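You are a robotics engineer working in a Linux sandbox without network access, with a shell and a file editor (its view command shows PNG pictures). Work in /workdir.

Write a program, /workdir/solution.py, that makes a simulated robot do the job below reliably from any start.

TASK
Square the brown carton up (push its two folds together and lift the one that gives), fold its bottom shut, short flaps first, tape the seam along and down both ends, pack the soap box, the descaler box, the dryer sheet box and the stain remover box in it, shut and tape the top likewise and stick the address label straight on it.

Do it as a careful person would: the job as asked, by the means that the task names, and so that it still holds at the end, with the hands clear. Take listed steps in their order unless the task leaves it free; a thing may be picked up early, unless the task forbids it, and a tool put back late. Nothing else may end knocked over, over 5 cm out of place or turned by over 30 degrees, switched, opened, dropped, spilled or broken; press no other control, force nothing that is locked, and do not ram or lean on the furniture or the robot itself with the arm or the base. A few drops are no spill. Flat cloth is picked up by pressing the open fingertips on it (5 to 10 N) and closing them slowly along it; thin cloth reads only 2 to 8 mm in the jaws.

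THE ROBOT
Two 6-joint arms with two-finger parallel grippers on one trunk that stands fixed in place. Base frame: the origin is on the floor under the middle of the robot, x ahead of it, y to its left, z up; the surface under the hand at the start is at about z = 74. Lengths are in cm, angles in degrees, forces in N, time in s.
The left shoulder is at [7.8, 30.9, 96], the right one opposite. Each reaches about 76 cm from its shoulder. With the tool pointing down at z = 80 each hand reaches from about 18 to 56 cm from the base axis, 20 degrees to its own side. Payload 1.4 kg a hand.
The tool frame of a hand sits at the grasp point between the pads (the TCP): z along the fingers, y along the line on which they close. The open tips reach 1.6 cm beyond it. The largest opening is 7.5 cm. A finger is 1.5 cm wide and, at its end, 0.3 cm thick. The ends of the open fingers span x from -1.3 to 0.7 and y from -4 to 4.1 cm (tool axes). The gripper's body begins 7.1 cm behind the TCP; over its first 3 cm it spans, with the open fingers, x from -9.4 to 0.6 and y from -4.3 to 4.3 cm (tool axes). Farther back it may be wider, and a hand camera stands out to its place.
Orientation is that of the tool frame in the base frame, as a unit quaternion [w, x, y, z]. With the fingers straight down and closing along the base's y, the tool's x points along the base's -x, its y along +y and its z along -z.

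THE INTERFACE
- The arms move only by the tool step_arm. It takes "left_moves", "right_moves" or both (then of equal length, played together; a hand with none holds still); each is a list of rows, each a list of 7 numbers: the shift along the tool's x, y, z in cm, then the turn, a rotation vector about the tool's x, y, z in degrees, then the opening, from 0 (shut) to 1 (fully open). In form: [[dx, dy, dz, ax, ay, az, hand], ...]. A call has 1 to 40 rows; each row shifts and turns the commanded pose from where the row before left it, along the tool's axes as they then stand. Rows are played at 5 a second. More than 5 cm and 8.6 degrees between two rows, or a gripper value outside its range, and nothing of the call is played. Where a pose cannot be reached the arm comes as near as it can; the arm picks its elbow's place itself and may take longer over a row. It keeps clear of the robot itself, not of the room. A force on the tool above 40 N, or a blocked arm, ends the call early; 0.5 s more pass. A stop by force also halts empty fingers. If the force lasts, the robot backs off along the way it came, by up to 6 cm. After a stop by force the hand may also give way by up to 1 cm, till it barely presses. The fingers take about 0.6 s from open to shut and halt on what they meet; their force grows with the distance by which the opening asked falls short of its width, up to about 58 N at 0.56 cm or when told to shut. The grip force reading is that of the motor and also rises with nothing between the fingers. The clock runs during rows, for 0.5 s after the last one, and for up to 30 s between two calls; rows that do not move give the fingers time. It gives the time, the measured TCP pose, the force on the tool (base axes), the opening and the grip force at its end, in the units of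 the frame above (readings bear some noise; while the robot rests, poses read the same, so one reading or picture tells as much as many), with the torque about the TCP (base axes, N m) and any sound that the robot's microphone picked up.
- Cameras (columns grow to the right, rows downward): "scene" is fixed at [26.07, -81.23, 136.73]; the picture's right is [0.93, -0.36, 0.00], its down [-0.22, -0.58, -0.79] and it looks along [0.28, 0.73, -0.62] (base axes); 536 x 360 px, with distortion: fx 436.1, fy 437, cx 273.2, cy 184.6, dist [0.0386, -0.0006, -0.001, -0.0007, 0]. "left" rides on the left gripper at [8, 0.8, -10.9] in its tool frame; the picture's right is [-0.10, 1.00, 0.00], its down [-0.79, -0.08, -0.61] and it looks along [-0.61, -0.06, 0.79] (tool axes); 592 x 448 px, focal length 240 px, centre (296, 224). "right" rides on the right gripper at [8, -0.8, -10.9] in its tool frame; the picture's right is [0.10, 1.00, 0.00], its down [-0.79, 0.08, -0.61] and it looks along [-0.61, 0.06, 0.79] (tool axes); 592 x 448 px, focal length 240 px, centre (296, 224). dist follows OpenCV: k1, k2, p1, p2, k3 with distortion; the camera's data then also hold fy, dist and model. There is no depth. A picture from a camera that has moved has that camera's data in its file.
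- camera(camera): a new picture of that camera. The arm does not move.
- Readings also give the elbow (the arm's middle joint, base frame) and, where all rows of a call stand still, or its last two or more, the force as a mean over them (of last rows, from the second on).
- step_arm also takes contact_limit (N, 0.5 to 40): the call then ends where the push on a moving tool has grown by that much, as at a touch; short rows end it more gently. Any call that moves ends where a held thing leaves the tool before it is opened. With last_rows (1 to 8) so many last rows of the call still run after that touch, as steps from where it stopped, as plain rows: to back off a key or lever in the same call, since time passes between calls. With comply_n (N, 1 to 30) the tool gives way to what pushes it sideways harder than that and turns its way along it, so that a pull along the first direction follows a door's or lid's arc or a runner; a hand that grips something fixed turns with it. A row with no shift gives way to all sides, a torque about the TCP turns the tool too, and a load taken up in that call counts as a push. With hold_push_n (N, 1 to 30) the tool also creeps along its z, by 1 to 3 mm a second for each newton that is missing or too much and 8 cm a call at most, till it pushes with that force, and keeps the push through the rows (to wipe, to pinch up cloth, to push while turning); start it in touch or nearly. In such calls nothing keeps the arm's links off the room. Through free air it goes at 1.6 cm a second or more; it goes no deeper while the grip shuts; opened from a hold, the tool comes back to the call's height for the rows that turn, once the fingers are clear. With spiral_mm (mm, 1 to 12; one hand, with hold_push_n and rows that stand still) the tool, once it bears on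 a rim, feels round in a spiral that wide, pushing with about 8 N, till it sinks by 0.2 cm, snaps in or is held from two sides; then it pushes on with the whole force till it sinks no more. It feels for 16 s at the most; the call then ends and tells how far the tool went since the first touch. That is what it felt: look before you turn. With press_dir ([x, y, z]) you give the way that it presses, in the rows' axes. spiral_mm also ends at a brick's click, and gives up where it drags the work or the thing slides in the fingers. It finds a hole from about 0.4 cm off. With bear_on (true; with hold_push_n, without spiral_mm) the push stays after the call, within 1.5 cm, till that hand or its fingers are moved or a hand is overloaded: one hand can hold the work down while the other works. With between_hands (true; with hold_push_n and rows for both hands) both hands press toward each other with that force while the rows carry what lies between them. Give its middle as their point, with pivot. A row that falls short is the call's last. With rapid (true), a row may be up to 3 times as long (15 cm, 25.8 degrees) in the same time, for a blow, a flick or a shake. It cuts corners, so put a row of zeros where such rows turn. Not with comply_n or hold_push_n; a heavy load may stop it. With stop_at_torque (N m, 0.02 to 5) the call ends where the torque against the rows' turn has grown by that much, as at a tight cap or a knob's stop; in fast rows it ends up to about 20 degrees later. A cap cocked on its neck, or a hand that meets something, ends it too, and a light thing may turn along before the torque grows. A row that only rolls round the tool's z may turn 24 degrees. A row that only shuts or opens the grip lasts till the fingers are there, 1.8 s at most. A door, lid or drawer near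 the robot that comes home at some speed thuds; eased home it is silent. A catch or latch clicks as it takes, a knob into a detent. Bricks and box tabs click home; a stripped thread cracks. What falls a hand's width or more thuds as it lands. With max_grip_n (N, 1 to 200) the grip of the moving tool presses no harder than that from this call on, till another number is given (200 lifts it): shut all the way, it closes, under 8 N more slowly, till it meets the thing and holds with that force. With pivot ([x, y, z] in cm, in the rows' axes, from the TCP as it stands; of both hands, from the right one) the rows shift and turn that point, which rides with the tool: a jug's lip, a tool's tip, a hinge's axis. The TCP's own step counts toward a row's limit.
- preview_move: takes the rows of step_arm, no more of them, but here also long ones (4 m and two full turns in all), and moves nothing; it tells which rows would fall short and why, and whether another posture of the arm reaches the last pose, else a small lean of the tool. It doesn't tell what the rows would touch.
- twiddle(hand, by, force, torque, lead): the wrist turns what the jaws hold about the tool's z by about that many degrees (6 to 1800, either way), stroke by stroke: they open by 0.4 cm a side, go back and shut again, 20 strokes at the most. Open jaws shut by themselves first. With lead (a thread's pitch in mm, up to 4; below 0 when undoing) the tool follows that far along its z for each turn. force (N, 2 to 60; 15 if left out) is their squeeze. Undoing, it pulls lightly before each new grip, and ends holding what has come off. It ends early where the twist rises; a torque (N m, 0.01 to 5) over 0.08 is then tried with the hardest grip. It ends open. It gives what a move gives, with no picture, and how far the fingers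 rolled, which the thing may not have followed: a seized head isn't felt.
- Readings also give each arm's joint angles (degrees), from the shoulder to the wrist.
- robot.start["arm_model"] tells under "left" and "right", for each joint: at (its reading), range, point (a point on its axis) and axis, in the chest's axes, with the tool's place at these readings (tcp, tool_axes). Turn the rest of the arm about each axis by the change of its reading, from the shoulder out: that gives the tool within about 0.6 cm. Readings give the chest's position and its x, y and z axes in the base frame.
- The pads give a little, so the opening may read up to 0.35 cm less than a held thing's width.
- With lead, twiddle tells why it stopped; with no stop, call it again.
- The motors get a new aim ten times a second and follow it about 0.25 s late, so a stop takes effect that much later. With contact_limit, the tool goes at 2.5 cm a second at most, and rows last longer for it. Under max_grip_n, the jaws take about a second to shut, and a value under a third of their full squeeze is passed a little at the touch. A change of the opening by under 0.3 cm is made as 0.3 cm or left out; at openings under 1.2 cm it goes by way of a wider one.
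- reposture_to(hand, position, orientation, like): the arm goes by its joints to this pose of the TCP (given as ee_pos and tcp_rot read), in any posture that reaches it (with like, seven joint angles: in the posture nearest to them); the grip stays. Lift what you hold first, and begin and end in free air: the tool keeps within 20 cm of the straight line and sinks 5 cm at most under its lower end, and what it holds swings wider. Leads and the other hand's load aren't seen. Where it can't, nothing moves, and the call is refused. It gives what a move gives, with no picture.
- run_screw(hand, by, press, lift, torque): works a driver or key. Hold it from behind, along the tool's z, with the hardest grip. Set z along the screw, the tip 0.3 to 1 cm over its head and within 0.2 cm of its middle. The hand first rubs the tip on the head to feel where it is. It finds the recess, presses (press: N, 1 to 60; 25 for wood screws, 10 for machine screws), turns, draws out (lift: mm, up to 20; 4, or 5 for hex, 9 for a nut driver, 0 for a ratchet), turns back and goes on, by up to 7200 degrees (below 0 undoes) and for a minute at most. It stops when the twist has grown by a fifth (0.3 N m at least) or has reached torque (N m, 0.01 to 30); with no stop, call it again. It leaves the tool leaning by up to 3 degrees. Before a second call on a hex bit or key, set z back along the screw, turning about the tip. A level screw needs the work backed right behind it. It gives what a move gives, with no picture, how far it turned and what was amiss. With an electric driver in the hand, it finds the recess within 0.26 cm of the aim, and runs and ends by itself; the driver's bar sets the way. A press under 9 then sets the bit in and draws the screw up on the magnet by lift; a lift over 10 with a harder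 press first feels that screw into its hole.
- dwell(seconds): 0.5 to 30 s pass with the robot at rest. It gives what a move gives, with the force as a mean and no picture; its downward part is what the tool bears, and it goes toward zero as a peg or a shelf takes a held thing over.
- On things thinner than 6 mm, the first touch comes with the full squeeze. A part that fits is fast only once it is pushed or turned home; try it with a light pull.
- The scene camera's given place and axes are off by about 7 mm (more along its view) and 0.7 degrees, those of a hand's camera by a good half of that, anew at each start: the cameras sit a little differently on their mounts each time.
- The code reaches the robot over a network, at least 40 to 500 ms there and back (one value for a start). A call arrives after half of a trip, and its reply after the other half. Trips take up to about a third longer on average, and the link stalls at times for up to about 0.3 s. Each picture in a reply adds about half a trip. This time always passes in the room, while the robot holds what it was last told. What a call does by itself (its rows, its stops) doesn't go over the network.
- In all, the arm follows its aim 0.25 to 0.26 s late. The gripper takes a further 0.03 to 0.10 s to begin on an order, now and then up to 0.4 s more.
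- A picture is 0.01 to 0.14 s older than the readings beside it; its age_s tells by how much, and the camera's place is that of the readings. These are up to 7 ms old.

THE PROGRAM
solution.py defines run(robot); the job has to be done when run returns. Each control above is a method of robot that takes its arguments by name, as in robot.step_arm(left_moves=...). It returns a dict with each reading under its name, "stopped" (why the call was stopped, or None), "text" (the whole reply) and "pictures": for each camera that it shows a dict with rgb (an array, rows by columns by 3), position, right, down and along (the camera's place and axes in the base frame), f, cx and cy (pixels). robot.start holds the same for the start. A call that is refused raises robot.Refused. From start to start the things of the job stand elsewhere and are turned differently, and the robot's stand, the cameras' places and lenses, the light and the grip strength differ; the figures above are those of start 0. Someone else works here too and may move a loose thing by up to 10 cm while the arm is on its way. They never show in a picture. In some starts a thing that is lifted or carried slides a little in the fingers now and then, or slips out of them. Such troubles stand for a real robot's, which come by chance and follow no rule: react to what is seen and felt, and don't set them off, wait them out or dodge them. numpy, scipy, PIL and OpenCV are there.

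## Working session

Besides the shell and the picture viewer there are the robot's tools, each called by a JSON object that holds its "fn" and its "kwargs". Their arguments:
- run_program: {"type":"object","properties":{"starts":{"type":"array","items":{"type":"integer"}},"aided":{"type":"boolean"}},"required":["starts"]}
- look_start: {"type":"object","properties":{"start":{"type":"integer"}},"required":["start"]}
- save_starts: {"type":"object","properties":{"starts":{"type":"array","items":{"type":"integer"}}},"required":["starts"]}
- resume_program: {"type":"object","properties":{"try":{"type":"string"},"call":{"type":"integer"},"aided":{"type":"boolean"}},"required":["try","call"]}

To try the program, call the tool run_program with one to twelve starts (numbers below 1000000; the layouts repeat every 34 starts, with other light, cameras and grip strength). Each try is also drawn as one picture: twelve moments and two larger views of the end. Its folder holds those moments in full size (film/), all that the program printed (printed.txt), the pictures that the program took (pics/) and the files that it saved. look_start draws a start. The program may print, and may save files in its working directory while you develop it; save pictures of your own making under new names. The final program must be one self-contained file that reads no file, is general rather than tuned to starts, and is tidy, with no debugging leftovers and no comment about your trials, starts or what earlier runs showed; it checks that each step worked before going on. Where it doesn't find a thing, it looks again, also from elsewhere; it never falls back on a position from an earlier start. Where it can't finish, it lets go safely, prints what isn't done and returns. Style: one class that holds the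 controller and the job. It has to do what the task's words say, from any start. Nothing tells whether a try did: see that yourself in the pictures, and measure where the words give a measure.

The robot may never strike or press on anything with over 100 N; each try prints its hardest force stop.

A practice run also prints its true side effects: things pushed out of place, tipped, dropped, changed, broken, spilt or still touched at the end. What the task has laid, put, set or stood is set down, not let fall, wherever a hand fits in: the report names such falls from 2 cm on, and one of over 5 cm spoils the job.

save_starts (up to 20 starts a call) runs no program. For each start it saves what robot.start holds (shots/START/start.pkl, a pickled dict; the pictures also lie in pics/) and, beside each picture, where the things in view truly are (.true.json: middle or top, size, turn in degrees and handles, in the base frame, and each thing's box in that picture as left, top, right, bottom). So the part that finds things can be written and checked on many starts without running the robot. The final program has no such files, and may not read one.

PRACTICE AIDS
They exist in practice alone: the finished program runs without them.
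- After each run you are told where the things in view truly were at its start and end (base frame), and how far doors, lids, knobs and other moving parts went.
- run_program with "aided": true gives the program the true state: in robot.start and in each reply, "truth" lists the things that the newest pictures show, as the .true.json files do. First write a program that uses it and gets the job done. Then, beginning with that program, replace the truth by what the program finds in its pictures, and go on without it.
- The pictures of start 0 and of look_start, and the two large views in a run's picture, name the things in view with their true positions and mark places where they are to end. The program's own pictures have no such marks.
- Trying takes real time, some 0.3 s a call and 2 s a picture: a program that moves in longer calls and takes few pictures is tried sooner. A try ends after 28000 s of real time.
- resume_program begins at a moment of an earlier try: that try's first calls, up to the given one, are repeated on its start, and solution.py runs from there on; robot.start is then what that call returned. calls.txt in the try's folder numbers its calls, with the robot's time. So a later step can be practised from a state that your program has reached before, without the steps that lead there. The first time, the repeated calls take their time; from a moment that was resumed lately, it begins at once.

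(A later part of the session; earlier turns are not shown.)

```bash
cd /workdir; cat src/e_job.py
```

```text
    # ------------------------------------------------------------------ the carton's state

    def choose_spot(self):
        """Where the carton is worked on: in reach of both hands, on the table and clear of the gun."""
        self.spot = (np.clip(self.table_edge + 12, 41, 45), np.clip(self.gun[1] + 19.5, -21, -16))
        self.taping_spot = (min(self.spot[0] + 1, 44), self.spot[1])
        self.lying_spot = (np.clip(self.table_edge + 21, 43.5, 46), -16)
        self.folding_spot = (max(self.table_edge + 9.2, 39), max(self.table_edge - 43, -13), FOLD_YAW)

    def set_carton(self, centre=None, axes=None, skew=None, upper=None, lower=None):
        """Note the carton's pose, its skew from square and the flap angles at its two ends."""
        for name, value in (('centre', centre), ('axes', axes), ('skew', skew), ('upper', upper), ('lower', lower)):
            if value is not None:
                setattr(self, name, value)
        high, low = (HALF_HIGH + 0.3 + FLAP * max(0, cos(min(flaps))) for flaps in (self.upper, self.lower))
        half = vec(HALF_LONG + 0.2 + HALF_SHORT * abs(sin(self.skew)), HALF_SHORT * cos(self.skew) + 0.3, (high + low) / 2)
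        self.obstacles['carton'] = (self.centre + self.axes[:, 2] * (high - low) / 2, self.axes, half)

    def at(self, u, v, w):
        """A point of the carton, measured from the middle between the upper short flaps' hinges."""
        return self.centre + self.axes @ vec(u + v * sin(self.skew), v * cos(self.skew), w + SHORT_HINGE)

    def strayed(self, place, yaw, allowed):
        return norm(self.centre[:2] - place) > allowed or abs(heading(self.axes[:, 0]) - yaw) > 10

    def rate(self, hand, options, poses, ignore=(), room=1.5):
        """Of the (cost, option) pairs, the best one, counting how well its poses (tip, axes, opening) are in reach and clear."""
        best_cost, best = np.inf, None
        for cost, option in sorted(options, key=lambda pair: pair[0]):
            trouble = 0
            for p, axes, opening in poses(option):
                q, margin = self.posture(hand, p, axes)
                gap = self.clearance(hand, q, opening, ignore) if margin > 2 else -np.inf
                trouble = max(trouble, 0.015 * max(0, 18 - margin)**2 + 3 * max(0, room - gap)**2)
                if cost + trouble >= best_cost:
                    break
            else:
                best_cost, best = cost + trouble, option
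        return best_cost, best

    def choose(self, hand, *choice, **how):
        option = self.rate(hand, *choice, **how)[1]
        if option is None:
            raise RuntimeError(f'the place is out of the {hand} hand\'s reach')
        return option

    # ------------------------------------------------------------------ squaring up

    def square_up(self):
        for spread in (1.45, 1.0, 1.9, 0.6, 1.45, 2.3):
            for attempt in range(3):
                if self.plan_squaring()[0] < 8 + 4 * attempt or not self.slide_flat_carton():
                    break
                self.clear_space()
            if self.open_tube(spread):
                return
            self.find_flat_carton()
            self.clear_space()
        raise RuntimeError('the folds did not give')

    def plan_squaring(self):
        """How awkward the folds are to reach; where along the left one to push and with what axes; the right hand's axes."""
        frame, fold = self.fold_frame()
        options = [(0.1 * abs(x) + 0.04 * abs(tilt - 35) + 0.05 * abs(ahead), (x, rot(X, -tilt) @ down(0, ahead)))
                   for x in (0, -1.5, 1.5, -3, 3) for tilt in (35, 28, 42) for ahead in (0, 10, -10)]
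        left = self.rate(LEFT, options, lambda o: [(fold + frame @ vec(o[0], y, 0.3), frame @ o[1], 0) for y in (0, 1.5)], ('carton', 'table', 'arm'))
        x = left[1][0] / 2 if left[1] else 0
        options = [(0.1 * ahead + 0.3 * (25 - tilt), rot(X, tilt) @ down(0, ahead)) for tilt in (25, 20, 15) for ahead in (0, 8, 16, 24, 32)]
        right = self.rate(RIGHT, options, lambda tool: [(fold + frame @ vec(x, y, z), frame @ tool, 0.2) for y, z in ((-38, 6), (-37, 1), (-24, 16))],
                          ('carton', 'table', 'arm'), 0.5)
        return left[0] + right[0], left[1], right[1]

    def slide_flat_carton(self):
        """Drag the flat carton under both hands' fingertips to where its folds are easier to reach. False if there is no such place."""
        start = vec(*self.centre[:2], heading(self.axes[:, 0]))
        others = [box for name, box in self.obstacles.items() if name != 'carton']
        sheet = vec(*product(np.linspace(-18, 18, 13), np.linspace(-12.4, 12.4, 9), [0]))

        def place(pose, points):
            return vec(*pose[:2], TABLE + 1) + points @ rot(Z, pose[2]).T

        def cost(goal):
            if min(box_distance(place(start + (goal - start) * t, sheet), *others).min() - t for t in (0.3, 0.6, 1)) < 0:
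                return np.inf
            self.take_carton_pose(*goal, FLAT_SKEW)
            return self.plan_squaring()[0] + 0.25 * norm((goal - start) * vec(1, 1, 0.2)) + max(0, self.table_edge + 14 - goal[0])

        goals = [start + step for step in product((0, -3, -6, -9), (0, -3, 3, -6, 6), vec(0, 0.5, 1) * (FOLD_YAW - start[2]))]
        goal = min(goals, key=cost)
        self.take_carton_pose(*start, FLAT_SKEW)
        if goal is goals[0]:
            return False
        grips = {}
        for hand, side in ((LEFT, 1), (RIGHT, -1)):
            options = [(0.3 * (15 - u) + 0.2 * v + 0.04 * tilt, (vec(side * u, v, 0), down(heading(self.centre - MOUNT[hand]), tilt)))
                       for u in (15, 12, 9) for v in (0, 3, 8) for tilt in (10, 25, 40)]
            grips[hand] = self.choose(hand, options, lambda o: [(place(pose, o[0]), o[1], 0) for pose in (start, goal)], ('carton', 'table', 'arm'))
            self.travel(hand, place(start, grips[hand][0]) + 5 * Z, grips[hand][1], 0)

        def pressed(hand, t, force):
            point, axes = grips[hand]
            pull = place(goal, point) - place(start, point)
            return pushing(hand, place(start + (goal - start) * t, point), axes, force * (0.4 * (t > 0) * pull / max(norm(pull), 2) - Z))

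        self.move(**{hand: [pressed(hand, t, force) for t, force in ((0, 0), (0, 7), (0.1, 7), (0.5, 7), (1, 7))] for hand in OTHER}, step=0.8, wait=2)
        self.move(**{hand: [(self.tip(hand) + rise * Z, grips[hand][1]) for rise in (0, 6)] for hand in OTHER}, step=1.5)
        self.find_flat_carton(self.look_at_carton())
        return True

    def open_tube(self, spread):
        """Push the folds together, lift the right one and bend the creases past square."""
        frame, left_fold = self.fold_frame()
        cost, left_grip, right_tool = self.plan_squaring()
        if cost > 30:
            raise RuntimeError('the folds are out of reach')
        x, left_tool = left_grip

        def place(x, y, z):
            return left_fold + frame @ vec(x, y, z)

        corner = TIP + (spread / 2 + 0.3) * Y
        seam = (spread + 0.6) * right_tool[2, 1]

        def left(y, force):
            return pushing(LEFT, place(x, y, 0.2), frame @ left_tool, frame @ force)

        def right(y, z, force):
            p, axes = pushing(RIGHT, place(x / 2, y, z), frame @ right_tool, frame @ force, point=corner)
            return p + axes @ (TIP - corner), axes

        self.travel(RIGHT, place(x / 2, -37.7, 6), frame @ right_tool, spread / 7.5, corner)
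        self.travel(LEFT, place(x, 1.5, 6), frame @ left_tool, 0)
        planned = left_fold
        if not self.glance(LEFT, RIGHT):
            return False
        self.set_carton(skew=FLAT_SKEW)
        frame, left_fold = self.fold_frame()
        if norm(left_fold - planned) > 3:
            return False
        self.move([left(1.5, Z), left(1.5, -6 * Z)], [right(-37.7, seam + 1, ZERO), right(-37.7, seam, -6 * Z)], step=1, wait=1)
        self.feel_table(LEFT)
        self.feel_table(RIGHT)
        self.move([left(0, -2 * Y - 5 * Z), left(0, -10 * Y - 4 * Z)],
                  [right(-35.8, seam, 2 * Y - 4 * Z), right(-35.4, seam, 10 * Y - 3 * Z)], step=0.6, wait=2)
        start, contact = frame.T @ (self.tip(LEFT) - left_fold), frame.T @ (self.tip(RIGHT, corner) - left_fold)

        def arc(angle, force, radius=15):
            p = contact + vec(0, 15 - radius * cos(angle), radius * sin(angle) - 15 * sin(2))
            return p[1], p[2], force * (start - p) * vec(0, 1, 1) / norm(start - p)

        # Each stage: the angles with their forces, and the distance of the tips below which one has slipped.
        for steps, least in (([], 33.3), ([(2, 27)], 32), ([(6, 27), (12, 27)], 31.5), ([(20, 22), (32, 15)], 30.5)):
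            moved = not steps or self.move([left(start[1], (2 - force) * Y - 4 * Z) for _, force in steps], [right(*arc(*s)) for s in steps], step=1, wait=2)
            self.trace(f'span {norm(self.tip(RIGHT, corner) - self.tip(LEFT)):.1f}')
            if not moved or norm(self.tip(RIGHT, corner) - self.tip(LEFT)) < least:
                self.leave_folds()
                return False
        steps = [(45, 8), (60, 4), (75, 2), (90, 1), (105, 1), (118, 1)]
        self.move([left(start[1], -force * Y - 3 * Z) for _, force in steps], [right(*arc(a, f, 14.5)) for a, f in steps], step=1.2, wait=1)
        aside = self.choose(LEFT, [(0.1 * back, place(x - back, 14, 12)) for back in (0, 4, 8, 12, 16)],
                          lambda p: [(p, frame @ left_tool, 0)], ('carton', 'arm'))
        self.move(left=[(place(x, 5, 6), frame @ left_tool), (aside, None)])
        self.move(right=[right(*arc(a, 0, 14)[:2], -3 * Z) for a in (126, 134, 140)], step=1, wait=10)
        self.move(right=[right(*arc(a, 0, radius)) for a, radius in ((130, 14.5), (118, 14.8), (106, 15.2), (94, 16), (78, 17.5), (55, 19))], step=1.5)
        self.set_carton(place(0, -11, HALF_SHORT), skew=6)
        self.see_carton(skews=(0, -12, 12, 24))
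        return True

    def fold_frame(self):
        """Axes of the flat carton, y towards its left fold, and the middle of that fold."""
        frame = rot(Z, heading(self.axes[:, 0]) - 90)
        return frame, vec(*self.centre[:2], TABLE) + sum(CREASES) * frame[:, 1]

    def leave_folds(self):
        outward = self.axes[:, 0]
        self.move(*[[(self.tip(hand) + side * outward + rise * Z, self.pose(hand)[1]) for rise in (0, 8)]
                    for hand, side in ((LEFT, 1), (RIGHT, -1))], step=1.5)

    def bring_to_work_spot(self):
        """Slide the lying tube, held low between the fingertips, to the free part of the table."""
        yaw, foot = heading(self.axes[:, 0]), HALF_SHORT * sin(self.skew)
        start, goal = vec(*self.centre[:2], TABLE + 1.6) + self.axes[:, 0] * foot, vec(*self.lying_spot, TABLE + 1.6)
        if norm(goal - start) > 2.5 or abs(yaw - FOLD_YAW) > 5:
            self.carry([(start + (goal - start) * t, yaw + (FOLD_YAW - yaw) * t, 0, 5) for t in (0, 0.33, 0.67, 1)], self.skew)
            self.set_carton(vec(goal[0], goal[1] - foot, self.centre[2]), rot(Z, FOLD_YAW) @ rot(X, -90))
            self.see_carton(skews=(0, -12, 12))

    def stand_up(self):
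        for attempt in range(4):
            self.bring_to_work_spot()
            self.lift_by_flap()
            self.see_how_it_lies()
            if self.axes[2, 2] > 0.5:
                return
        raise RuntimeError('the carton did not stand up')

    def lift_by_flap(self):
        """Lift the lying tube by its upper bottom flap and stand it on its other end."""
        frame = rot(Z, heading(self.axes[:, 0]) - 90)
        reach = HALF_HIGH + FLAP
        pivot = vec(*self.centre[:2], TABLE) + frame @ vec(reach, -1, 0)
        edge = vec(-2 * reach, 0, 2 * HALF_SHORT * cos(self.skew) - 0.2)

        def tool(pitch):
            return frame @ rot(Y, pitch - 90) @ down(90, 33)

        def scoop(pitch):
            opening = 1 - pitch / 50
            return (pivot + frame @ (rot(Y, pitch) @ edge + rot(Y, 45) @ vec(3.7, 0, 3.75 * opening)), tool(45), opening)

        first = scoop(0)[0] - 1.2 * Z
        self.travel(RIGHT, first + vec(-8, -1.5, 3.5), tool(45), 1)
        self.reach(RIGHT, (first + vec(-5.5, -1, 2.5),), (first,))
        self.move(right=[scoop(pitch) for pitch in range(5, 46, 5)], step=2, wait=1)
        self.grip(RIGHT, 0)
        held, caught = scoop(45)[0], self.pinches(RIGHT)
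        self.set_carton(vec(self.folding_spot[0], -13, TABLE + reach), rot(Z, FOLD_YAW))
        end = self.at(CREASES[1] * sin(self.skew) - 1, -7.5, 4)
        way = [(held + vec(-3, 0, 2), tool(53)), (end + vec(-2, 0, 3.5), tool(75)), (end + 1.2 * Z, self.axes @ rot(X, -4) @ down(0, 33))]
        if caught and self.move(right=way, step=1.5, turn=4, wait=1):
            self.move(right=(end, None), step=1, wait=1)
            self.leave_far_flap()
        else:
            self.grip(RIGHT, 0.6)
            self.move(right=(self.tip(RIGHT) + vec(-7, 0, 7), None), step=2)

    # ------------------------------------------------------------------ folding

    def fold(self, hand, hinge, inward, tool, end, hold, force=2.5, ease=11, angle=0):
        """Push a flap over with the fingertips, following it round, while the other hand holds the carton.

        tool(angle) gives the hand's axes and its place along the hinge, hold(angle) the other hand's
        place, axes and moment. Easing off now and then lets a flap that rubs square the tube.
        Returns the angle reached.
        """
        other, along, radius, pad = OTHER[hand], np.cross(Z, inward), 5.9, 0.5
        eased = stalls = radial_fix = side_fix = 0
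        hold_fix = ZERO

        def ray(a):
            return inward * sin(a) + Z * cos(a)

        def aim(a, push):
            p = hinge + ray(a) * radius - ray(a + 90) * pad + along * side
            goal, r = pushing(hand, p, axes, push, max_lag=12)
            return p, (goal + ray(a) * radial_fix + along * side_fix, r, 0)

        while angle < end - 4:
            target = min(end, angle + (10 if angle < 30 else 18))
            axes, side = tool(target)
            push = force * ray((angle + target) / 2 + 90)
            p, goal = aim(target, push)
            held, held_axes, moment = hold(target)
            reaction = -push * vec(1, 1, 0)
            p_other, r_other = pushing(other, held, held_axes, reaction - 2 * Z * (angle > 30), np.cross(p - held, reaction) + moment)
            ways = {hand: goal, other: (p_other + hold_fix, r_other, 0)}
            if not self.move(**ways, step=1.2, turn=5, wait=1):
                force -= 3
            drift = (self.tip(other) - held) * vec(1, 1, 0)
            hold_fix = hold_fix - 0.6 * drift
            d = self.tip(hand) - hinge - drift
            found_radius = np.sqrt(max(1, (d @ inward)**2 + d[2]**2 - pad**2))
            found = heading((d[2], d @ inward)) + heading((found_radius, pad))
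            force = np.clip(force + 2 * np.radians(target - found) * radius, 0, 12 if found < 55 else 16)
            radial_fix = np.clip(radial_fix + 0.6 * (radius - found_radius), -1.5, 1.5)
< truncated lines 267-860 >
...one
        del self.obstacles[name]
        self.source = ((at[0] + 0.2 * Z, at[1]), above)
        self.load[hand] = np.array([[*(TIP + offset + turn[:, 0] * side * 2), 3.2] for side in (-1, 1)])
        return offset, turn

    def drop_pose(self, held, centre, frame, opening=0):
        axes = frame @ held[1].T
        return centre - axes @ held[0], axes, opening

    def let_go(self, hand, name, spare):
        self.load[hand] = EMPTY
        self.move(**{hand: (None, None, (self.sizes[name][1] + spare) / 7.5)}, wait=3)

    def move_box(self, hand, name, places):
        """Take a box to the best of the (cost, (x, y, yaw)) places that the hand reaches."""
        held = self.take_box(hand, name)
        if held is None:
            return
        height, opening = TABLE + self.sizes[name][2] / 2 + 0.3, min(1, (self.sizes[name][1] + 2) / 7.5)

        def poses(place):
            return [self.drop_pose(held, vec(*place[:2], height + rise), rot(Z, place[2]), opening) for rise in (0, 7)]

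        options = [(cost, (x, y, yaw + turn)) for cost, (x, y, yaw) in places for turn in (0, 180)]
        cost, place = self.rate(hand, options, poses, ignore=('table', 'arm'), room=1)
        if cost > 30:
            raise RuntimeError(f'there is no free place for the {name}')
        self.set_down(hand, name, *poses(place))
        self.set_box(name, place, place[2])

    def set_down(self, hand, name, at, above):
        self.travel(hand, *above[:2])
        self.reach(hand, at[:2])
        self.let_go(hand, name, 2)
        self.move(**{hand: (above[0] + 2 * Z, None)}, step=2)

    def outline_of(self, name, pose=None):
        """Points round a box's foot."""
        centre, axes = pose or self.obstacles[name][:2]
        return centre + (FOOT * self.sizes[name] / 2) @ axes.T

    def needed_space(self):
        """Blocks of the space in which the carton is squared up, moved and turned."""
        yaw, u = heading(self.axes[:, 0]), self.axes[:, 0]
        start, goal = vec(*self.centre[:2], TABLE) + 7.5 * u, vec(*self.spot, TABLE)
        space = [(start + 13 * u, rot(Z, yaw), vec(4.5, 5, 9))] + [(goal, rot(Z, a), vec(12.5, 10, 9)) for a in (FOLD_YAW, TAPE_YAW)]
        space.append((vec(*self.folding_spot[:2], TABLE), rot(Z, FOLD_YAW), vec(14.5, 10, 9)))
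        for t in np.linspace(0, 1, 5):
            middle, frame = start + (vec(*self.lying_spot, TABLE) - start) * t, rot(Z, yaw + (FOLD_YAW - yaw) * t)
            space += [(middle, frame, vec(11.5, 13.4, 9)), (middle + 13 * frame[:, 0], frame, vec(4.5, 4.5, 9))]
        return space

    def free_places(self, name, xs, ys, yaws, keep_off=()):
        """(cost, place) for the places on the bare table that leave room round the box."""
        places, others = [], [box for other, box in self.obstacles.items() if other != name]
        for place in ((x, y, yaw) for x in xs for y in ys for yaw in yaws if x > self.table_edge + 5):
            foot = self.outline_of(name, (vec(*place[:2], TABLE + 0.5), rot(Z, place[2])))
            room = box_distance(foot, *others).min()
            if room > 1.5 and foot[:, 0].min() > self.table_edge + 1 and (not keep_off or box_distance(foot, *keep_off).min() > 1):
                places.append((0.6 * max(0, 4 - room)**2 + 0.3 * max(0, self.table_edge + 9 - place[0]), place))
        return places

    def grasp_cost(self, hand, name, packing=False, pose=None):
        return self.plan_grasp(hand, name, packing, pose)[0]

    def clear_space(self):
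        """Set aside the boxes that are in the way, or that the standing carton would put out of reach."""
        space, flat = self.needed_space(), self.obstacles['carton']
        standing = (vec(*self.spot, TABLE + 9), np.eye(3), vec(8, 11, 9))
        for attempt in range(16):
            self.obstacles['carton'] = standing
            waiting = [name for name in BOXES if box_distance(self.outline_of(name), *space).min() < 0
                       or (self.obstacles[name][0][1] < 0 and min(self.grasp_cost(hand, name) for hand in OTHER) > 6)]
            self.obstacles['carton'] = flat
            if not waiting:
                return
            cost, hand, name = min((self.grasp_cost(hand, name) + 4 * (hand == RIGHT), hand, name) for hand in OTHER for name in waiting)
            here = self.obstacles[name][0]
            places = self.free_places(name, range(26, 58, 3), range(-2, 40, 3), range(-60, 61, 30), space)
            if hand == RIGHT:  # failing these, a place from which the left hand can take it on
                places += [(cost + 3, place) for cost, place in self.free_places(name, range(26, 58, 3), range(-8, 12, 3), range(-60, 91, 30))]
            self.fetch(hand, name, lambda: self.move_box(hand, name, [(cost + 0.03 * norm(place[:2] - here[:2]), place) for cost, place in places]))
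        raise RuntimeError('the boxes could not be set aside')

    def fetch(self, hand, name, action):
        """Do something with a box. If that fails, put the box back unless it has left the fingers, and find it again."""
        self.park(OTHER[hand])
        try:
            action()
        except RuntimeError as trouble:
            self.trace(f'TROUBLE {trouble}')
            if not isinstance(trouble, Lost):
                self.misses[name] += 1
            if len(self.load[hand]):
                with suppress(Lost):
                    self.set_down(hand, name, *self.source)
            self.grip(hand, 1)
            self.find_box(name)

    def handover_places(self, name):
        """Places beside the carton from which the right hand can take a box for packing."""
        places = []
        for cost, place in self.free_places(name, range(26, 53, 3), range(-6, 10, 3), (-30, -45, -15, 0, 15)):
            pose = (vec(*place[:2], TABLE + self.sizes[name][2] / 2), rot(Z, place[2]))
            if (more := self.grasp_cost(RIGHT, name, True, pose)) < 2.5:
                places.append((cost + more + 0.05 * abs(place[1]), place))
        return places

    def put_in(self, name):
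        """Lower a box into the emptiest quarter of the carton, the hand leaning towards the carton's middle."""
        end, side = min(QUARTERS, key=lambda quarter: round(self.filled[quarter], 1))
        held = self.take_box(RIGHT, name, packing=True)
        if held is None:
            return
        _, width, height = self.sizes[name]
        along = self.axes @ rot(Z, 90 + 90 * end)

        def pose(u, v, rise, lean):
            frame = along @ rot(X, -lean * side * end)
            corner = self.centre + self.axes @ vec(u * end, v * side, 0)
            corner[2] = TABLE + FLOOR + rise
            return self.drop_pose(held, corner + frame @ vec(0, -side * end * width / 2, height / 2), frame)[:2]

        edge, lean = (0.2, 2) if side > 0 else (1.4, 20)
        way = [pose(3.2, -width / 2, 18.5, -14 * side), pose(3.2, 0.8 * (side > 0) - width / 2, 8, -3 * side), pose(5.1, edge, 5, lean)]
        with suppress(Lost):
            self.travel(RIGHT, *way[0])
            self.move(right=way[1:] + [pose(5.1, edge, 1, lean), pushing(RIGHT, *pose(5.1, edge, 0, lean), -3 * Z)], step=1.2, turn=5, wait=1)
        placed = len(self.load[RIGHT])
        self.let_go(RIGHT, name, 0.9)
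        if box_distance(self.tip(RIGHT), self.obstacles['carton']) < 0:
            self.move(right=[pose for pose in way[::-1] if pose[0][2] > self.tip(RIGHT)[2]], step=1.5, turn=5)
        self.travel(RIGHT, *way[0], 1)
        shares = self.see_inside(name)
        if placed:
            self.filled[end, side] += 1
        elif sum(shares) > 0.1:
            self.filled = {quarter: self.filled[quarter] + part for quarter, part in zip(QUARTERS, shares)}
        self.see_carton()
        if not placed and sum(shares) <= 0.1:
            self.find_box(name)

    def pack(self):
        for attempt in range(30):
            waiting = [name for name in BOXES if name in self.obstacles]
            if not waiting:
                return
            ready = [name for name in waiting if self.obstacles[name][0][1] < 12 and self.grasp_cost(RIGHT, name, True) < 4]
            if ready:
                self.fetch(RIGHT, ready[0], lambda: self.put_in(ready[0]))
                continue
            cost, hand, name = min((self.grasp_cost(hand, name) + 4 * (hand == RIGHT) + 0.5 * waiting.index(name), hand, name)
                                   for hand in OTHER for name in waiting)
            self.fetch(hand, name, lambda: self.move_box(hand, name, self.handover_places(name)))
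        raise RuntimeError('not all boxes could be packed')

    def park(self, hand):
        p, axes = PARKED[hand]
        if norm(self.tip(hand) - p) > 3:
            self.travel(hand, p, axes, 1)

    # ------------------------------------------------------------------ the label

    def set_label(self, x, y, yaw):
        self.label = (vec(x, y, TABLE + LABEL_HEIGHT), yaw)
        self.obstacles['feeder'] = (self.label[0] + rot(Z, yaw) @ FEEDER[0], rot(Z, yaw), FEEDER[1])
        self.obstacles['label'] = (self.label[0], rot(Z, yaw), LABEL / 2 + 0.7)

    def label_carton(self):
        for attempt in range(3):
            self.take_label()
            with suppress(Lost):
                self.stick_label()
            if self.see_label_on_lid():
                return
            self.find_label()
        raise RuntimeError('the label is not on the lid')

    def take_label(self):
        """Pinch the end of the label that stands out of the feeder and peel it off."""
        goal, laid = self.at(LABEL[0] / 2 - 1.6, LABEL_SIDE, LID + 1), self.axes @ rot(Z, 180)
        options = [(0.1 * abs(pitch - 25) + 0.05 * abs(swing), rot(Y, pitch) @ rot(Z, swing) @ down(0, 90, roll))
                   for pitch in (25, 32, 40, 50) for swing in (0, 20, -20, 40, -40) for roll in (90, -90)]

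        def on_label(x, z=0):
            return self.label[0] + rot(Z, self.label[1]) @ vec(x + 1.6 - LABEL[0] / 2, 0, z)

        def poses(tool):
            axes = rot(Z, self.label[1]) @ tool
            return [(on_label(0) - 4 * axes[:, 2], axes, 0.45), (on_label(0), axes, 0.45), (goal, laid @ tool, 0)]

        self.label_tool = self.choose(LEFT, options, poses, ignore=('feeder', 'label', 'carton', 'arm'))
        for look in range(3):
            before = poses(self.label_tool)[0]
            self.travel(LEFT, *before)
            self.see_label()
            if norm(poses(self.label_tool)[0][0] - self.tip(LEFT)) < 2:
                break
        self.reach(LEFT, *poses(self.label_tool)[:2], step=1)
        self.grip(LEFT, 0, max_grip_n=200)
        del self.obstacles['label']
        self.move(left=[(on_label(x, z), None) for x, z in ((-1, 1), (-4, 3), (-9, 10))], step=1)
        self.load[LEFT] = np.array([[*(TIP + self.label_tool.T @ vec(*p)), 3.8] for p in ((3, 0, -1.5), (6, 0, -4.5))])

    def stick_label(self):
        """Let the label's free end down on the lid, lay the rest and press it on all over."""
        free = LABEL[0] - 1.6

        def held(rise, back=0):
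            return self.at(np.sqrt(free**2 - min(rise, 7)**2) - LABEL[0] / 2 + back, LABEL_SIDE, LID + rise), self.axes @ rot(Z, 180) @ self.label_tool

        options = [(0.02 * abs(tilt - 30) + 0.01 * abs(yaw + 30), self.axes @ down(yaw, tilt))
                   for tilt in (15, 30, 45) for yaw in range(-120, 1, 30)]
        tool = self.choose(RIGHT, options, lambda axes: [(self.at(u, LABEL_SIDE, w), axes, 0) for u, w in ((-13, 6), (5, 1))],
                           ignore=('carton', 'arm'))

        def dabs(*places):
            way = []
            for u in places:
                above = (self.at(u, LABEL_SIDE, LID + 1.3), tool)
                way += [above, pushing(RIGHT, self.at(u, LABEL_SIDE, LID + 0.1), tool, -7 * Z), (None, None), (None, None), above]
            return way

        self.travel(RIGHT, self.at(-13, LABEL_SIDE, 6), tool, 0)
        self.travel(LEFT, *held(11))
        self.load[LEFT] = EMPTY
        expected = self.centre
        if self.glance(RIGHT) and norm(self.centre - expected) > 2:
            self.move(left=held(11), right=(self.at(-13, LABEL_SIDE, 6), None), step=2)
        self.move(left=[held(rise) for rise in (7, 5.5, 4, 2.5, 1.5)], step=0.8, wait=1)
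        self.move(right=[(self.at(-5, LABEL_SIDE, 4), None)] + dabs(-4.8, -3.2, -1.6)[:-1], step=1)
        self.move(left=(*held(1.6), 0.2), wait=2)
        self.move(left=[held(1.6, 3), held(3, 8)], step=1)
        self.move(left=held(8, 14))
        self.move(right=dabs(-1.6)[-1:] + dabs(0, 1.6, 3.2, 4.8), step=1.2)
        self.move(right=(self.at(-12, LABEL_SIDE, 10), None))

    def return_gun(self):
        def arrival(grip, pose):
            return 0 if norm((pose - self.gun_home)[:2]) < 1.5 and abs(wrap(pose[2] - self.gun_home[2])) < 8 else np.inf

        self.bring_gun(arrival)
        self.lay_gun_down()
        for hand in OTHER:
            self.park(hand)

    def free_hands(self, *hands):
        """Let go and draw back from the work."""
        for hand in hands:
            with suppress(RuntimeError):
                if len(self.load[hand]) and hand == RIGHT and 'handle' not in self.obstacles:
                    if box_distance(self.tip(RIGHT, self.roller), self.obstacles['carton']) < 4:  # drawing away cuts the tape
                        self.move(right=(self.tip(RIGHT) + 9 * Z - 3 * self.axes[:, 0], self.pose(RIGHT)[1]), step=1)
                    self.put_gun_down()
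                elif self.clearance(hand, self.joints(hand), self.command[hand][2], ('arm',)) < 1.5:
                    self.move(**{hand: (self.tip(hand), self.pose(hand)[1], max(0.4, self.command[hand][2]))}, wait=1)
                    self.move(**{hand: (self.tip(hand) + (6 * Z - 4 * self.pose(hand)[1][:, 2]) * (self.tip(hand)[2] < 100), None)}, step=2)

    def work(self):
        """Do the job step by step. Where a step fails, let go and tell what is left."""
        shut = [self.fold_flaps, self.turn_for_taping, self.fold_near_flap, self.shut_far_flap]
        job = {'square the carton up': [self.survey, self.clear_space, self.square_up],
               'fold its bottom shut': [self.stand_up, *shut],
               'tape its bottom': [self.tape],
               'pack the boxes': [self.turn_over, self.pack],
               'fold its top shut': shut,
               'tape its top': [self.tape],
               'stick the label on': [self.label_carton],
               'put the tape gun back': [self.return_gun]}
        for index, steps in enumerate(job.values()):
            try:
                for step in steps:
                    step()
            except RuntimeError as trouble:
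                print(f'Stopped because {trouble}. Not done: {", ".join(list(job)[index:])}.')
                self.free_hands(RIGHT, LEFT)
                return
        print('The carton is packed, taped and labelled.')


def run(robot):
    Packer(robot).work()
```

```bash
cd /workdir; cat src/d_vision.py
```

```text
    # ------------------------------------------------------------------ looking

    def view(self, camera, picture):
        """A picture with its colours, its camera and the part of it that the robot leaves open."""
        logs = np.log(cv2.GaussianBlur(np.asarray(picture['rgb'], np.float32), (0, 0), 0.7) + 6)
        view = SimpleNamespace(
            camera=camera, light=logs.mean(-1), evidence={}, position=vec(*picture['position']),
            axes=np.column_stack([picture['right'], picture['down'], picture['along']]),
            focal=vec(picture['f'], picture.get('fy', picture['f'])), middle=vec(picture['cx'], picture['cy']) - 0.5,
            bulge=picture.get('dist', [0])[0], links=np.zeros((6, 30)), play=np.repeat((0.05, 0.03), 3))
        view.pivot = view.position
        if camera != 'scene':
            tcp, axes = self.read_pose(camera)
            view.pivot, view.play = tcp, np.repeat((0.4, 0.15), 3)
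            view.links[:, OFFSETS[camera]] = jacobian(camera, inverse(camera, tcp, axes)[0])
        swing = np.radians(np.cross(view.axes.T, view.pivot - view.position).T)
        view.links[:, MOUNTS[camera]] = np.block([[view.axes, np.zeros((3, 3))], [swing, view.axes]])
        view.nudge = view.links @ self.errors.mean

        solids = []
        for hand in OTHER:
            tcp, axes = self.pose(hand)
            if hand == camera:
                finger = FINGER + Y * self.gap(hand) / 2
                solids += [tcp + part @ axes.T for part in (finger, finger * vec(1, -1, 1), PALM)]
                continue
            for centre, radius in zip(*self.balls(hand, inverse(hand, tcp, axes)[0], self.gap(hand) / 7.5)):
                if (centre - view.position) @ view.axes[:, 2] > radius:
                    solids.append(centre + (radius + 1) * RING @ view.axes.T)
        view.open = 1 - cv2.dilate(cover(view, solids), np.ones((9, 9)))
        view.past_carton = 1 - cover(view, [block(*self.obstacles['carton'])] if self.skew < FLAT_SKEW else [])
        self.balance_colours(view, logs[..., [0, 2]] - logs[..., 1:2])
        return view

    def balance_colours(self, view, tint):
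        """Take out the camera's colour cast, which the grey robot tells roughly and the table closely."""
        robot = tint[(view.open < 0.5) & (view.light > 3)]
        cast = self.casts.get(view.camera, np.median(robot, 0) if len(robot) > 2000 else 0)
        table = project(view, GRID[22:52, 17:108].reshape(-1, 3))
        samples = np.column_stack([sample(np.ascontiguousarray(plane), table) for plane in (tint[..., 0], tint[..., 1], view.light)])
        for spread in (0.13, 0.11, 0.08):
            samples = samples[(norm(samples[:, :2] - TABLE_TINT - cast) < spread) & (samples[:, 2] > 3.8)]
            if len(samples) > 200 and view.camera not in self.casts:
                cast = np.median(samples[:, :2], 0) - TABLE_TINT
        if len(samples) > 200:
            self.casts[view.camera] = cast
        view.level = np.median(samples[:, 2]) if len(samples) > 30 else 4.75
        view.saturation, view.hue = norm(tint - cast), heading(np.moveaxis(tint - cast, -1, 0))

    def look(self, *cameras):
        return [self.view(camera, self.robot.camera(camera=camera)['pictures'][camera]) for camera in cameras]

    def go_and_look(self, hand, attempt=0, tilt=45, distance=22, height=101):
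        """Bring a free hand to where its camera sees its own end of the carton; each attempt tries another side."""
        target = self.centre
        facing = (heading(self.axes[:, 0]) - 40 if hand == RIGHT else heading(target - MOUNT[hand]) - 15) + (0, -25, 20)[attempt % 3]
        options = [(0.05 * abs(turn) + 0.1 * abs(nearer),
                    (vec(*target[:2], height) - rot(Z, facing + turn) @ X * (distance - nearer), down(facing + turn, tilt - nearer)))
                   for turn in range(-60, 61, 15) for nearer in (0, 6, -6, -12)]
        pose = self.rate(hand, options, lambda pose: [(*pose, 1)], room=3)[1]
        if pose is not None and norm(self.tip(hand) - pose[0]) > 2:
            self.travel(hand, *pose, 1)

    def look_round(self, attempt=0):
        """Pictures of the whole table, from both hands and from the scene camera."""
        views = []
        self.free_hands(LEFT, RIGHT)
        for places, tilt in (({RIGHT: -45, LEFT: 3}, 24), ({LEFT: 24, RIGHT: -18}, 38)):
            for hand, y in places.items():
                y += (0, 7, -7)[attempt % 3]
                self.travel(hand, vec(26 + tilt / 6 + 3 * attempt, y, 103), down((y - MOUNT[hand][1]) / 4, tilt), 1)
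            views += self.look(LEFT, RIGHT, 'scene')
        return views

    def trust(self, fit, least):
        """Whether enough of a fit's outline was found. A good fit also tells how the cameras sit."""
        if fit and fit.found > 0.7:
            self.learn(*fit.lesson)
        return bool(fit) and fit.found > least

    def seek(self, views, colour, shapes, height, side, yaws):
        """Find a thing anywhere on the table: the best fit of its shapes round the patches of its colour."""
        def patches(view, colour, width):
            picture = (share(view, colour) * in_sight(view, colour)).astype(np.float32)
            return cv2.GaussianBlur(sample(picture, project(view, GRID + Z * height)), (0, 0), width)

        maps = [patches(view, colour, side / 2.5) for view in views]
        if colour in COMPANIONS:
            maps = [np.sqrt(own * patches(view, COMPANIONS[colour], 4)) for own, view in zip(maps, views)]
        density, fits = np.mean(maps, 0) * self.on_table, []
        for attempt in range(4):
            cell = np.unravel_index(density.argmax(), density.shape)
            if density[cell] < 0.01 or any(fit.found > 0.6 for fit in fits):
                break
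            density = density * (norm(GRID - GRID[cell]) > side + 1)
            for variant, shape in enumerate(shapes):
                fits.append(locate(views, self.errors, colour, shape, [vec(*GRID[cell][:2], yaw) for yaw in yaws], (5, 5, 20), min(10, side)))
                fits[-1].variant = variant
        return max(fits, key=lambda fit: fit.found, default=None)

    def find(self, what, views, *wanted, least=0.4):
        """Seek a thing in these pictures and then in new ones, from other places."""
        for attempt in range(3):
            fit = self.seek(views if views and not attempt else self.look_round(attempt), *wanted)
            if self.trust(fit, least):
                return fit
        raise RuntimeError(f'the {what} was not found')

    def find_flat_carton(self, views=None):
        self.set_carton(vec(45, 0, 0), rot(Z, 90) @ rot(X, -90), FLAT_SKEW, OPEN, OPEN)
        shape = [lambda values: self.carton_shape((*values, FLAT_SKEW, 0, 0))]
        self.take_carton_pose(*self.find('flat carton', views, 'carton', shape, 0.5, 18, range(40, 141, 10), least=0.55).values, FLAT_SKEW)

    def find_gun(self, views=None):
        """Seek the gun in these pictures or, to begin with, from above the right part of the table."""
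        if not views:
            self.set_gun(*self.gun)
            self.free_hands(RIGHT)
            self.travel(RIGHT, vec(36, self.gun_home[1] / 2 - 24, 102), down(-8, 22), 1)
        self.set_gun(*self.find('tape gun', views or self.look(RIGHT, 'scene'), 'gun', [gun_shape], 5, 6, range(-30, 330, 10), least=0.5).values)

    def find_box(self, name, views=None):
        sizes = [BOXES[name][order] for order in ([[0, 1, 2]] if views else [[0, 1, 2], [0, 2, 1], [1, 2, 0]])]
        fit = self.find(name, views, name, [lying(size) for size in sizes], 2, 5, range(0, 180, 20), least=0.45)
        self.set_box(name, fit.values, fit.values[2], sizes[fit.variant])

    def find_label(self, views=None):
        self.set_label(*self.find('label', views, 'label', [label_shape], LABEL_HEIGHT, 7, range(-45, 46, 15)).values)

    def bare_table(self, views):
        return np.max([sample(evidence(view, 'table'), project(view, GRID)) for view in views], 0) > 0.5

    def survey(self):
        """Find the table, the things of the job and what else stands about."""
        first = [self.view(camera, picture) for camera, picture in self.robot.start['pictures'].items()]
        views = self.look_round()
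        bare = cv2.morphologyEx(self.bare_table(views).astype(np.uint8), cv2.MORPH_OPEN, np.ones((5, 5)))
        outlines = cv2.findContours(bare, cv2.RETR_EXTERNAL, cv2.CHAIN_APPROX_SIMPLE)[0]
        corners = np.vstack([part for part in outlines if cv2.contourArea(part) > 100])
        self.on_table = cv2.fillConvexPoly(0 * bare, cv2.convexHull(corners), 1).astype(np.float32)
        self.find_flat_carton(views)
        self.find_gun(views)
        self.find_label(views)
        for name in BOXES:
            self.find_box(name, views)
        for view in first + views:
            view.nudge = view.links @ self.errors.mean
        things = [block(centre, axes, half + 1.5) for centre, axes, half in self.obstacles.values()]
        xs, ys, bare = GRID[:, 0, 0], GRID[0, :, 1], self.bare_table(first + views)
        strange = ~bare & (np.max([sample(view.open * (1 - cover(view, things)), project(view, GRID)) for view in views], 0) > 0.9)
        middle = np.abs(ys + 15) < 42
        self.table_edge = xs[(bare[:, middle].mean(1) > 0.35).argmax()]
        back = min(xs[(xs > self.table_edge + 30) & (strange[:, middle].sum(1) > 18)], default=xs[-1])
        left = min(ys[(ys > 20) & (strange[(xs > self.table_edge + 3) & (xs < back - 4)].sum(0) > 2)], default=ys[-1])
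        self.obstacles['back'] = (vec(back + 20, 0, TABLE), np.eye(3), vec(20, 100, 27))
        self.obstacles['left'] = (vec(self.table_edge + 30, left + 20, TABLE), np.eye(3), vec(30, 20, 7))
        self.gun_home = self.gun
        self.choose_spot()

    def carton_shape(self, values):
        """Walls and flaps of the carton, from its place, heading, skew and the upper long flaps' angles."""
        x, y, yaw, skew, far, near = values
        across, plates = rot(Z, -skew) @ Y, []
        long, short = CREASES
        walls = [(X * long, across, short, SHORT_HINGE), (-X * long, -across, short, SHORT_HINGE),
                 (-across * short, X, long, HALF_HIGH), (across * short, -X, long, HALF_HIGH)]
        for (middle, along, half, hinge), upper, lower in zip(walls, (*self.upper[:2], far, near), self.lower):
            inward = vec(-along[1], along[0], 0)
            plates.append(block(middle - inward * CARD / 2, np.column_stack([along, inward, Z]), vec(half, CARD / 2, hinge)))
            for end, angle in ((1, upper), (-1, lower)):
                ray, inner = (inward * sin(a) + end * Z * cos(a) for a in (angle, angle + 90))
                plates.append(block(middle + end * Z * hinge + (ray * FLAP - inner * CARD) / 2,
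                                    np.column_stack([along, inner, ray]), vec(half - 0.25, CARD / 2, FLAP / 2)))
        centre, axes = self.carton_pose(x, y, yaw, skew)
        return [centre + plate @ axes.T for plate in plates]

    def carton_pose(self, x, y, yaw, skew):
        """Centre and axes of the carton, resting on the table the way it does."""
        if self.axes[2, 2] < 0.5:
            height = CARD + CREASES[1] * cos(skew)
        else:
            height = HALF_HIGH + (CARD if self.lower == SHUT else FLAP)
        return vec(x, y, TABLE + height), rot(Z, yaw - heading(self.axes[:, 0])) @ self.axes

    def take_carton_pose(self, x, y, yaw, skew):
        self.set_carton(*self.carton_pose(x, y, yaw, skew), skew)

    def fit_carton(self, views, radius, skews=(0,), flaps=None):
        yaw = heading(self.axes[:, 0])
        guesses = [vec(*self.centre[:2], yaw + turn, self.skew + skew, *angles)
                   for turn in ((0, -12, 12, -24, 24) if radius > 5 else (0,)) for skew in skews for angles in flaps or [self.upper[2:]]]
        loose = 12 if 10 < self.upper[2] < 80 or flaps else 3
        skew = 0.1 if self.skew == FLAT_SKEW else 2 if max(self.upper + self.lower) > 60 else 10
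        return locate(views, self.errors, 'carton', self.carton_shape, guesses, (4, 4, 10, skew, loose, loose), radius)

    def look_at_carton(self, hands=(LEFT, RIGHT), attempt=0):
        for hand in hands:
            self.go_and_look(hand, attempt)
        return self.look('scene', *hands)

    def see_carton(self, hands=(LEFT, RIGHT), skews=(0,), flaps=None, views=None):
        """Find the carton about where it is expected. Returns the views that show it."""
        for attempt in range(3):
            views = views if views and not attempt else self.look_at_carton(hands, attempt)
            for radius in (4, 12):
                fit = self.fit_carton(views, radius, (0, -12, 12, -24, 24) if attempt and max(self.upper + self.lower) < 60 else skews, flaps)
                if self.trust(fit, 0.6):
                    self.take_carton_pose(*fit.values[:4])
                    if flaps or 10 < self.upper[2] < 80:
                        self.set_carton(upper=SHUT if fit.values[4:].min() > 70 else (*TENT[:2], *fit.values[4:]))
                    return fit.views
        raise RuntimeError('the carton is not standing as it should')

    def see_how_it_lies(self):
        """Find the carton, which should stand but may lie; where one end is taped, the tape tells which end that is."""
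        centre, frame, skew, taped = self.centre, self.axes, self.skew, self.lower == SHUT
        for attempt in range(3):
            views, results = self.look_at_carton(attempt=attempt), []
            for turn, pitch, ends in product((0, 60, -60) if attempt else (0,), (0, -90), ((OPEN, SHUT), (SHUT, OPEN)) if taped else [(OPEN, OPEN)]):
                self.set_carton(centre, rot(Z, turn) @ frame @ rot(X, pitch), skew, *ends)
                fit = self.fit_carton(views, 12 if attempt else 8, (0, -12, 12) if attempt and not taped else (0,))
                self.take_carton_pose(*fit.values[:4])
                legs = self.tape_found(fit.views, 1 if self.upper == SHUT else -1)[0, 1:] if taped else (0.5, 0.5)
                results.append((fit.found + 0.15 * (sum(legs) + (not results)), fit, (self.centre, self.axes, self.skew, *ends)))
                self.trace(f'lies {pitch} {ends[0][0]} q{fit.found:.2f} {vec(*legs)}')
                if results[-1][0] > 1.05:
                    break
            score, fit, state = max(results, key=lambda result: result[0])
            self.set_carton(*state)
            if score > 0.75 and self.trust(fit, 0.6):
                return
            self.set_carton(centre, frame, skew, OPEN, SHUT if taped else OPEN)
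        raise RuntimeError('the carton is not standing as it should')

    def tape_found(self, views, end=1):
        """Shares of the seam and of the left and right leg, at this end of the carton, that show tape and that show none."""
        strips = [(Z * end, [vec(u, 0, end * (HALF_HIGH + 0.3)) for u in np.linspace(-9.5, 9.5, 14)])]
        strips += [(X * side, [vec(side * (HALF_LONG + 0.2), 0, end * (HALF_HIGH - w)) for w in (0.6, 1.2, 1.8, 2.4, 3)]) for side in (1, -1)]
        shares = []
        for normal, strip in strips:
            points = self.centre + (vec(*strip)[:, None] + vec(-0.8, 0.8, -5, 5)[:, None] * Y) @ self.axes.T
            taped, seen = np.zeros((2, len(strip)), bool)
            for view in views:
                sight = view.position - points.mean((0, 1))
                facing = sight @ self.axes @ normal / norm(sight)
                if facing > 0.15:
                    colour, light, free = (sample(np.float32(plane), project(view, points)) for plane in (view.saturation, view.light, view.open))
                    card, card_light, free = np.median(colour[:, 2:]), np.median(light[:, 2:]), free.min(1) > 0.9
                    deeper = colour[:, :2].min(1) > max(0.5, card + 0.1)
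                    shining = (colour[:, :2].max(1) < card - 0.05) & (light[:, :2].min(1) > card_light + 0.15)
                    taped |= free & (deeper | shining)
                    seen |= free & (facing > 0.3)
            shares.append((taped.mean(), (seen & ~taped).mean()))
        return vec(*shares).T

    def see_tape(self):
        """Whether tape shows all along the upper seam and on the left end, where it ends."""
        views = []
        for attempt in range(3):
            self.go_and_look(RIGHT, attempt)
            self.go_and_look(LEFT, attempt, height=self.at(0, 0, 13)[2], distance=19, tilt=38)
            views += self.see_carton(flaps=[SHUT[2:], TENT[2:]], views=self.look('scene', LEFT, RIGHT))
            taped, bare = self.tape_found(views)[:, :2]
            self.trace(f'tape {taped} bare {bare}')
            if taped.min() > 0.7 or (attempt and bare.max() > 0.35):
                break
        return bare.max() < 0.35 and self.upper == SHUT

    def glance(self, *cameras):
        """Update the carton's pose from where the cameras happen to be. False if they do not show it."""
        fit = self.fit_carton(self.look(*cameras, 'scene'), 4)
        if not self.trust(fit, 0.6):
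            return False
        self.take_carton_pose(*fit.values[:4])
        return True

    def see_seam(self):
        """Whether both long flaps lie flat under the left hand: no card shows where they would stand."""
        fit = self.fit_carton(self.look(LEFT, 'scene'), 3, flaps=[(90, 90), (45, 75), (75, 46)])
        if fit.found < 0.55:
            return False
        self.take_carton_pose(*fit.values[:4])
        view, standing = fit.views[0], False
        beside = view.open * (1 - cv2.dilate(cover(view, self.carton_shape((*fit.values[:4], 90, 90))), np.ones((9, 9))))
        for side in (-1, 1):
            pixels = project(view, vec(*[self.at(u, side * (HALF_SHORT - r * sin(a)), LID + r * cos(a))
                                         for a in (46, 54) for u in range(-4, 11) for r in range(1, 7)]))
            card = sample(np.float32(share(view, 'carton')), pixels)[sample(beside, pixels) > 0.9]
            standing |= card.sum() > 0.75 * len(card) + 1
        self.set_carton(upper=TENT if standing else SHUT)
        return not standing

    def see_roller(self):
        """How far the roller is to the near side of where it is believed to be, by the tape on it; 0 if none shows."""
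        fit = self.fit_carton(self.look(LEFT, 'scene'), 3)
        if fit.found < 0.55:
            return 0
        self.take_carton_pose(*fit.values[:4])
        view, across, offsets = fit.views[0], np.arange(-7, 7, 0.1), np.arange(-3, 3, 0.1)
        tape = share(view, 'carton')
        telling = np.float32(tape - (1 - tape) * ramp(view.light - view.level, -0.7, 0.3))
        points = self.tip(RIGHT, self.roller) + np.linspace(0, 3, 9)[:, None, None] * Z + across[:, None] * self.axes[:, 1]
        profile, away = np.percentile(sample(telling, project(view, points)), 70, axis=0), np.abs(across - offsets[:, None]) - TAPE_WIDTH / 2
        on, beside = ((part * profile).sum(1) / part.sum(1) for part in (away < 0, (away > 0) & (away < 0.8)))
        best = (2 * on - beside - 0.02 * np.abs(offsets)).argmax()
        self.trace(f'roller seen {offsets[best]:.1f} on {on[best]:.2f} beside {beside[best]:.2f}')
        return offsets[best] * (on[best] > 0.5)

    def see_inside(self, name):
        """The share of each quarter of the carton's floor that this box covers, as seen from above."""
        view, shares = self.look(RIGHT)[0], []
        for end, side in QUARTERS:
            pixels = project(view, vec(*[self.at(end * u, side * v, -5.5) for u in np.arange(0.5, 10) for v in np.arange(0.5, 7)]))
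            shares.append(sample(np.float32(share(view, name)), pixels).sum() / max(20, sample(view.open, pixels).sum()))
        self.trace(f'inside {name} {np.round(vec(*shares) * 100)}')
        return shares

    def see_label_on_lid(self):
        """Whether the lid shows white where the label belongs."""
        views = self.see_carton()
        points = vec(*[self.at(u, LABEL_SIDE + v, LID) for u in range(-5, 6) for v in range(-3, 4)])
        white, seen = np.sum([[sample(np.float32(plane), project(view, points)).sum() for plane in (share(view, 'label') * view.open, view.open)]
                              for view in views], 0)
        self.trace(f'label white {white:.0f} of {seen:.0f}')
        return white > 0.3 * seen

    def see_again(self, hand, colour, shape, values, least):
        """Place and heading of a thing that the hand is about to take, or None if it is not there."""
        views = self.look(hand, 'scene')
        for radius, turns in ((3, (0,)), (12, range(-45, 46, 15))):
            fit = locate(views, self.errors, colour, shape, [vec(*values) + turn * Z for turn in turns], (3, 3, 15), radius)
            if fit.doubt[:2].max() < 1 and self.trust(fit, least):
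                return fit.values
        return None

    def see_gun(self):
        values = self.see_again(RIGHT, 'gun', gun_shape, self.gun, 0.5)
        if values is None:
            self.find_gun()
        else:
            self.set_gun(*values)

    def see_box(self, hand, name):
        centre, axes, _ = self.obstacles[name]
        values = self.see_again(hand, name, lying(self.sizes[name]), (*centre[:2], heading(axes[:, 0])), 0.38)
        if values is None:
            self.find_box(name)
        else:
            self.set_box(name, values, values[2])

    def see_label(self):
        values = self.see_again(LEFT, 'label', label_shape, (*self.label[0][:2], self.label[1]), 0.45)
        if values is None:
            self.find_label()
        else:
            self.set_label(*values)
```

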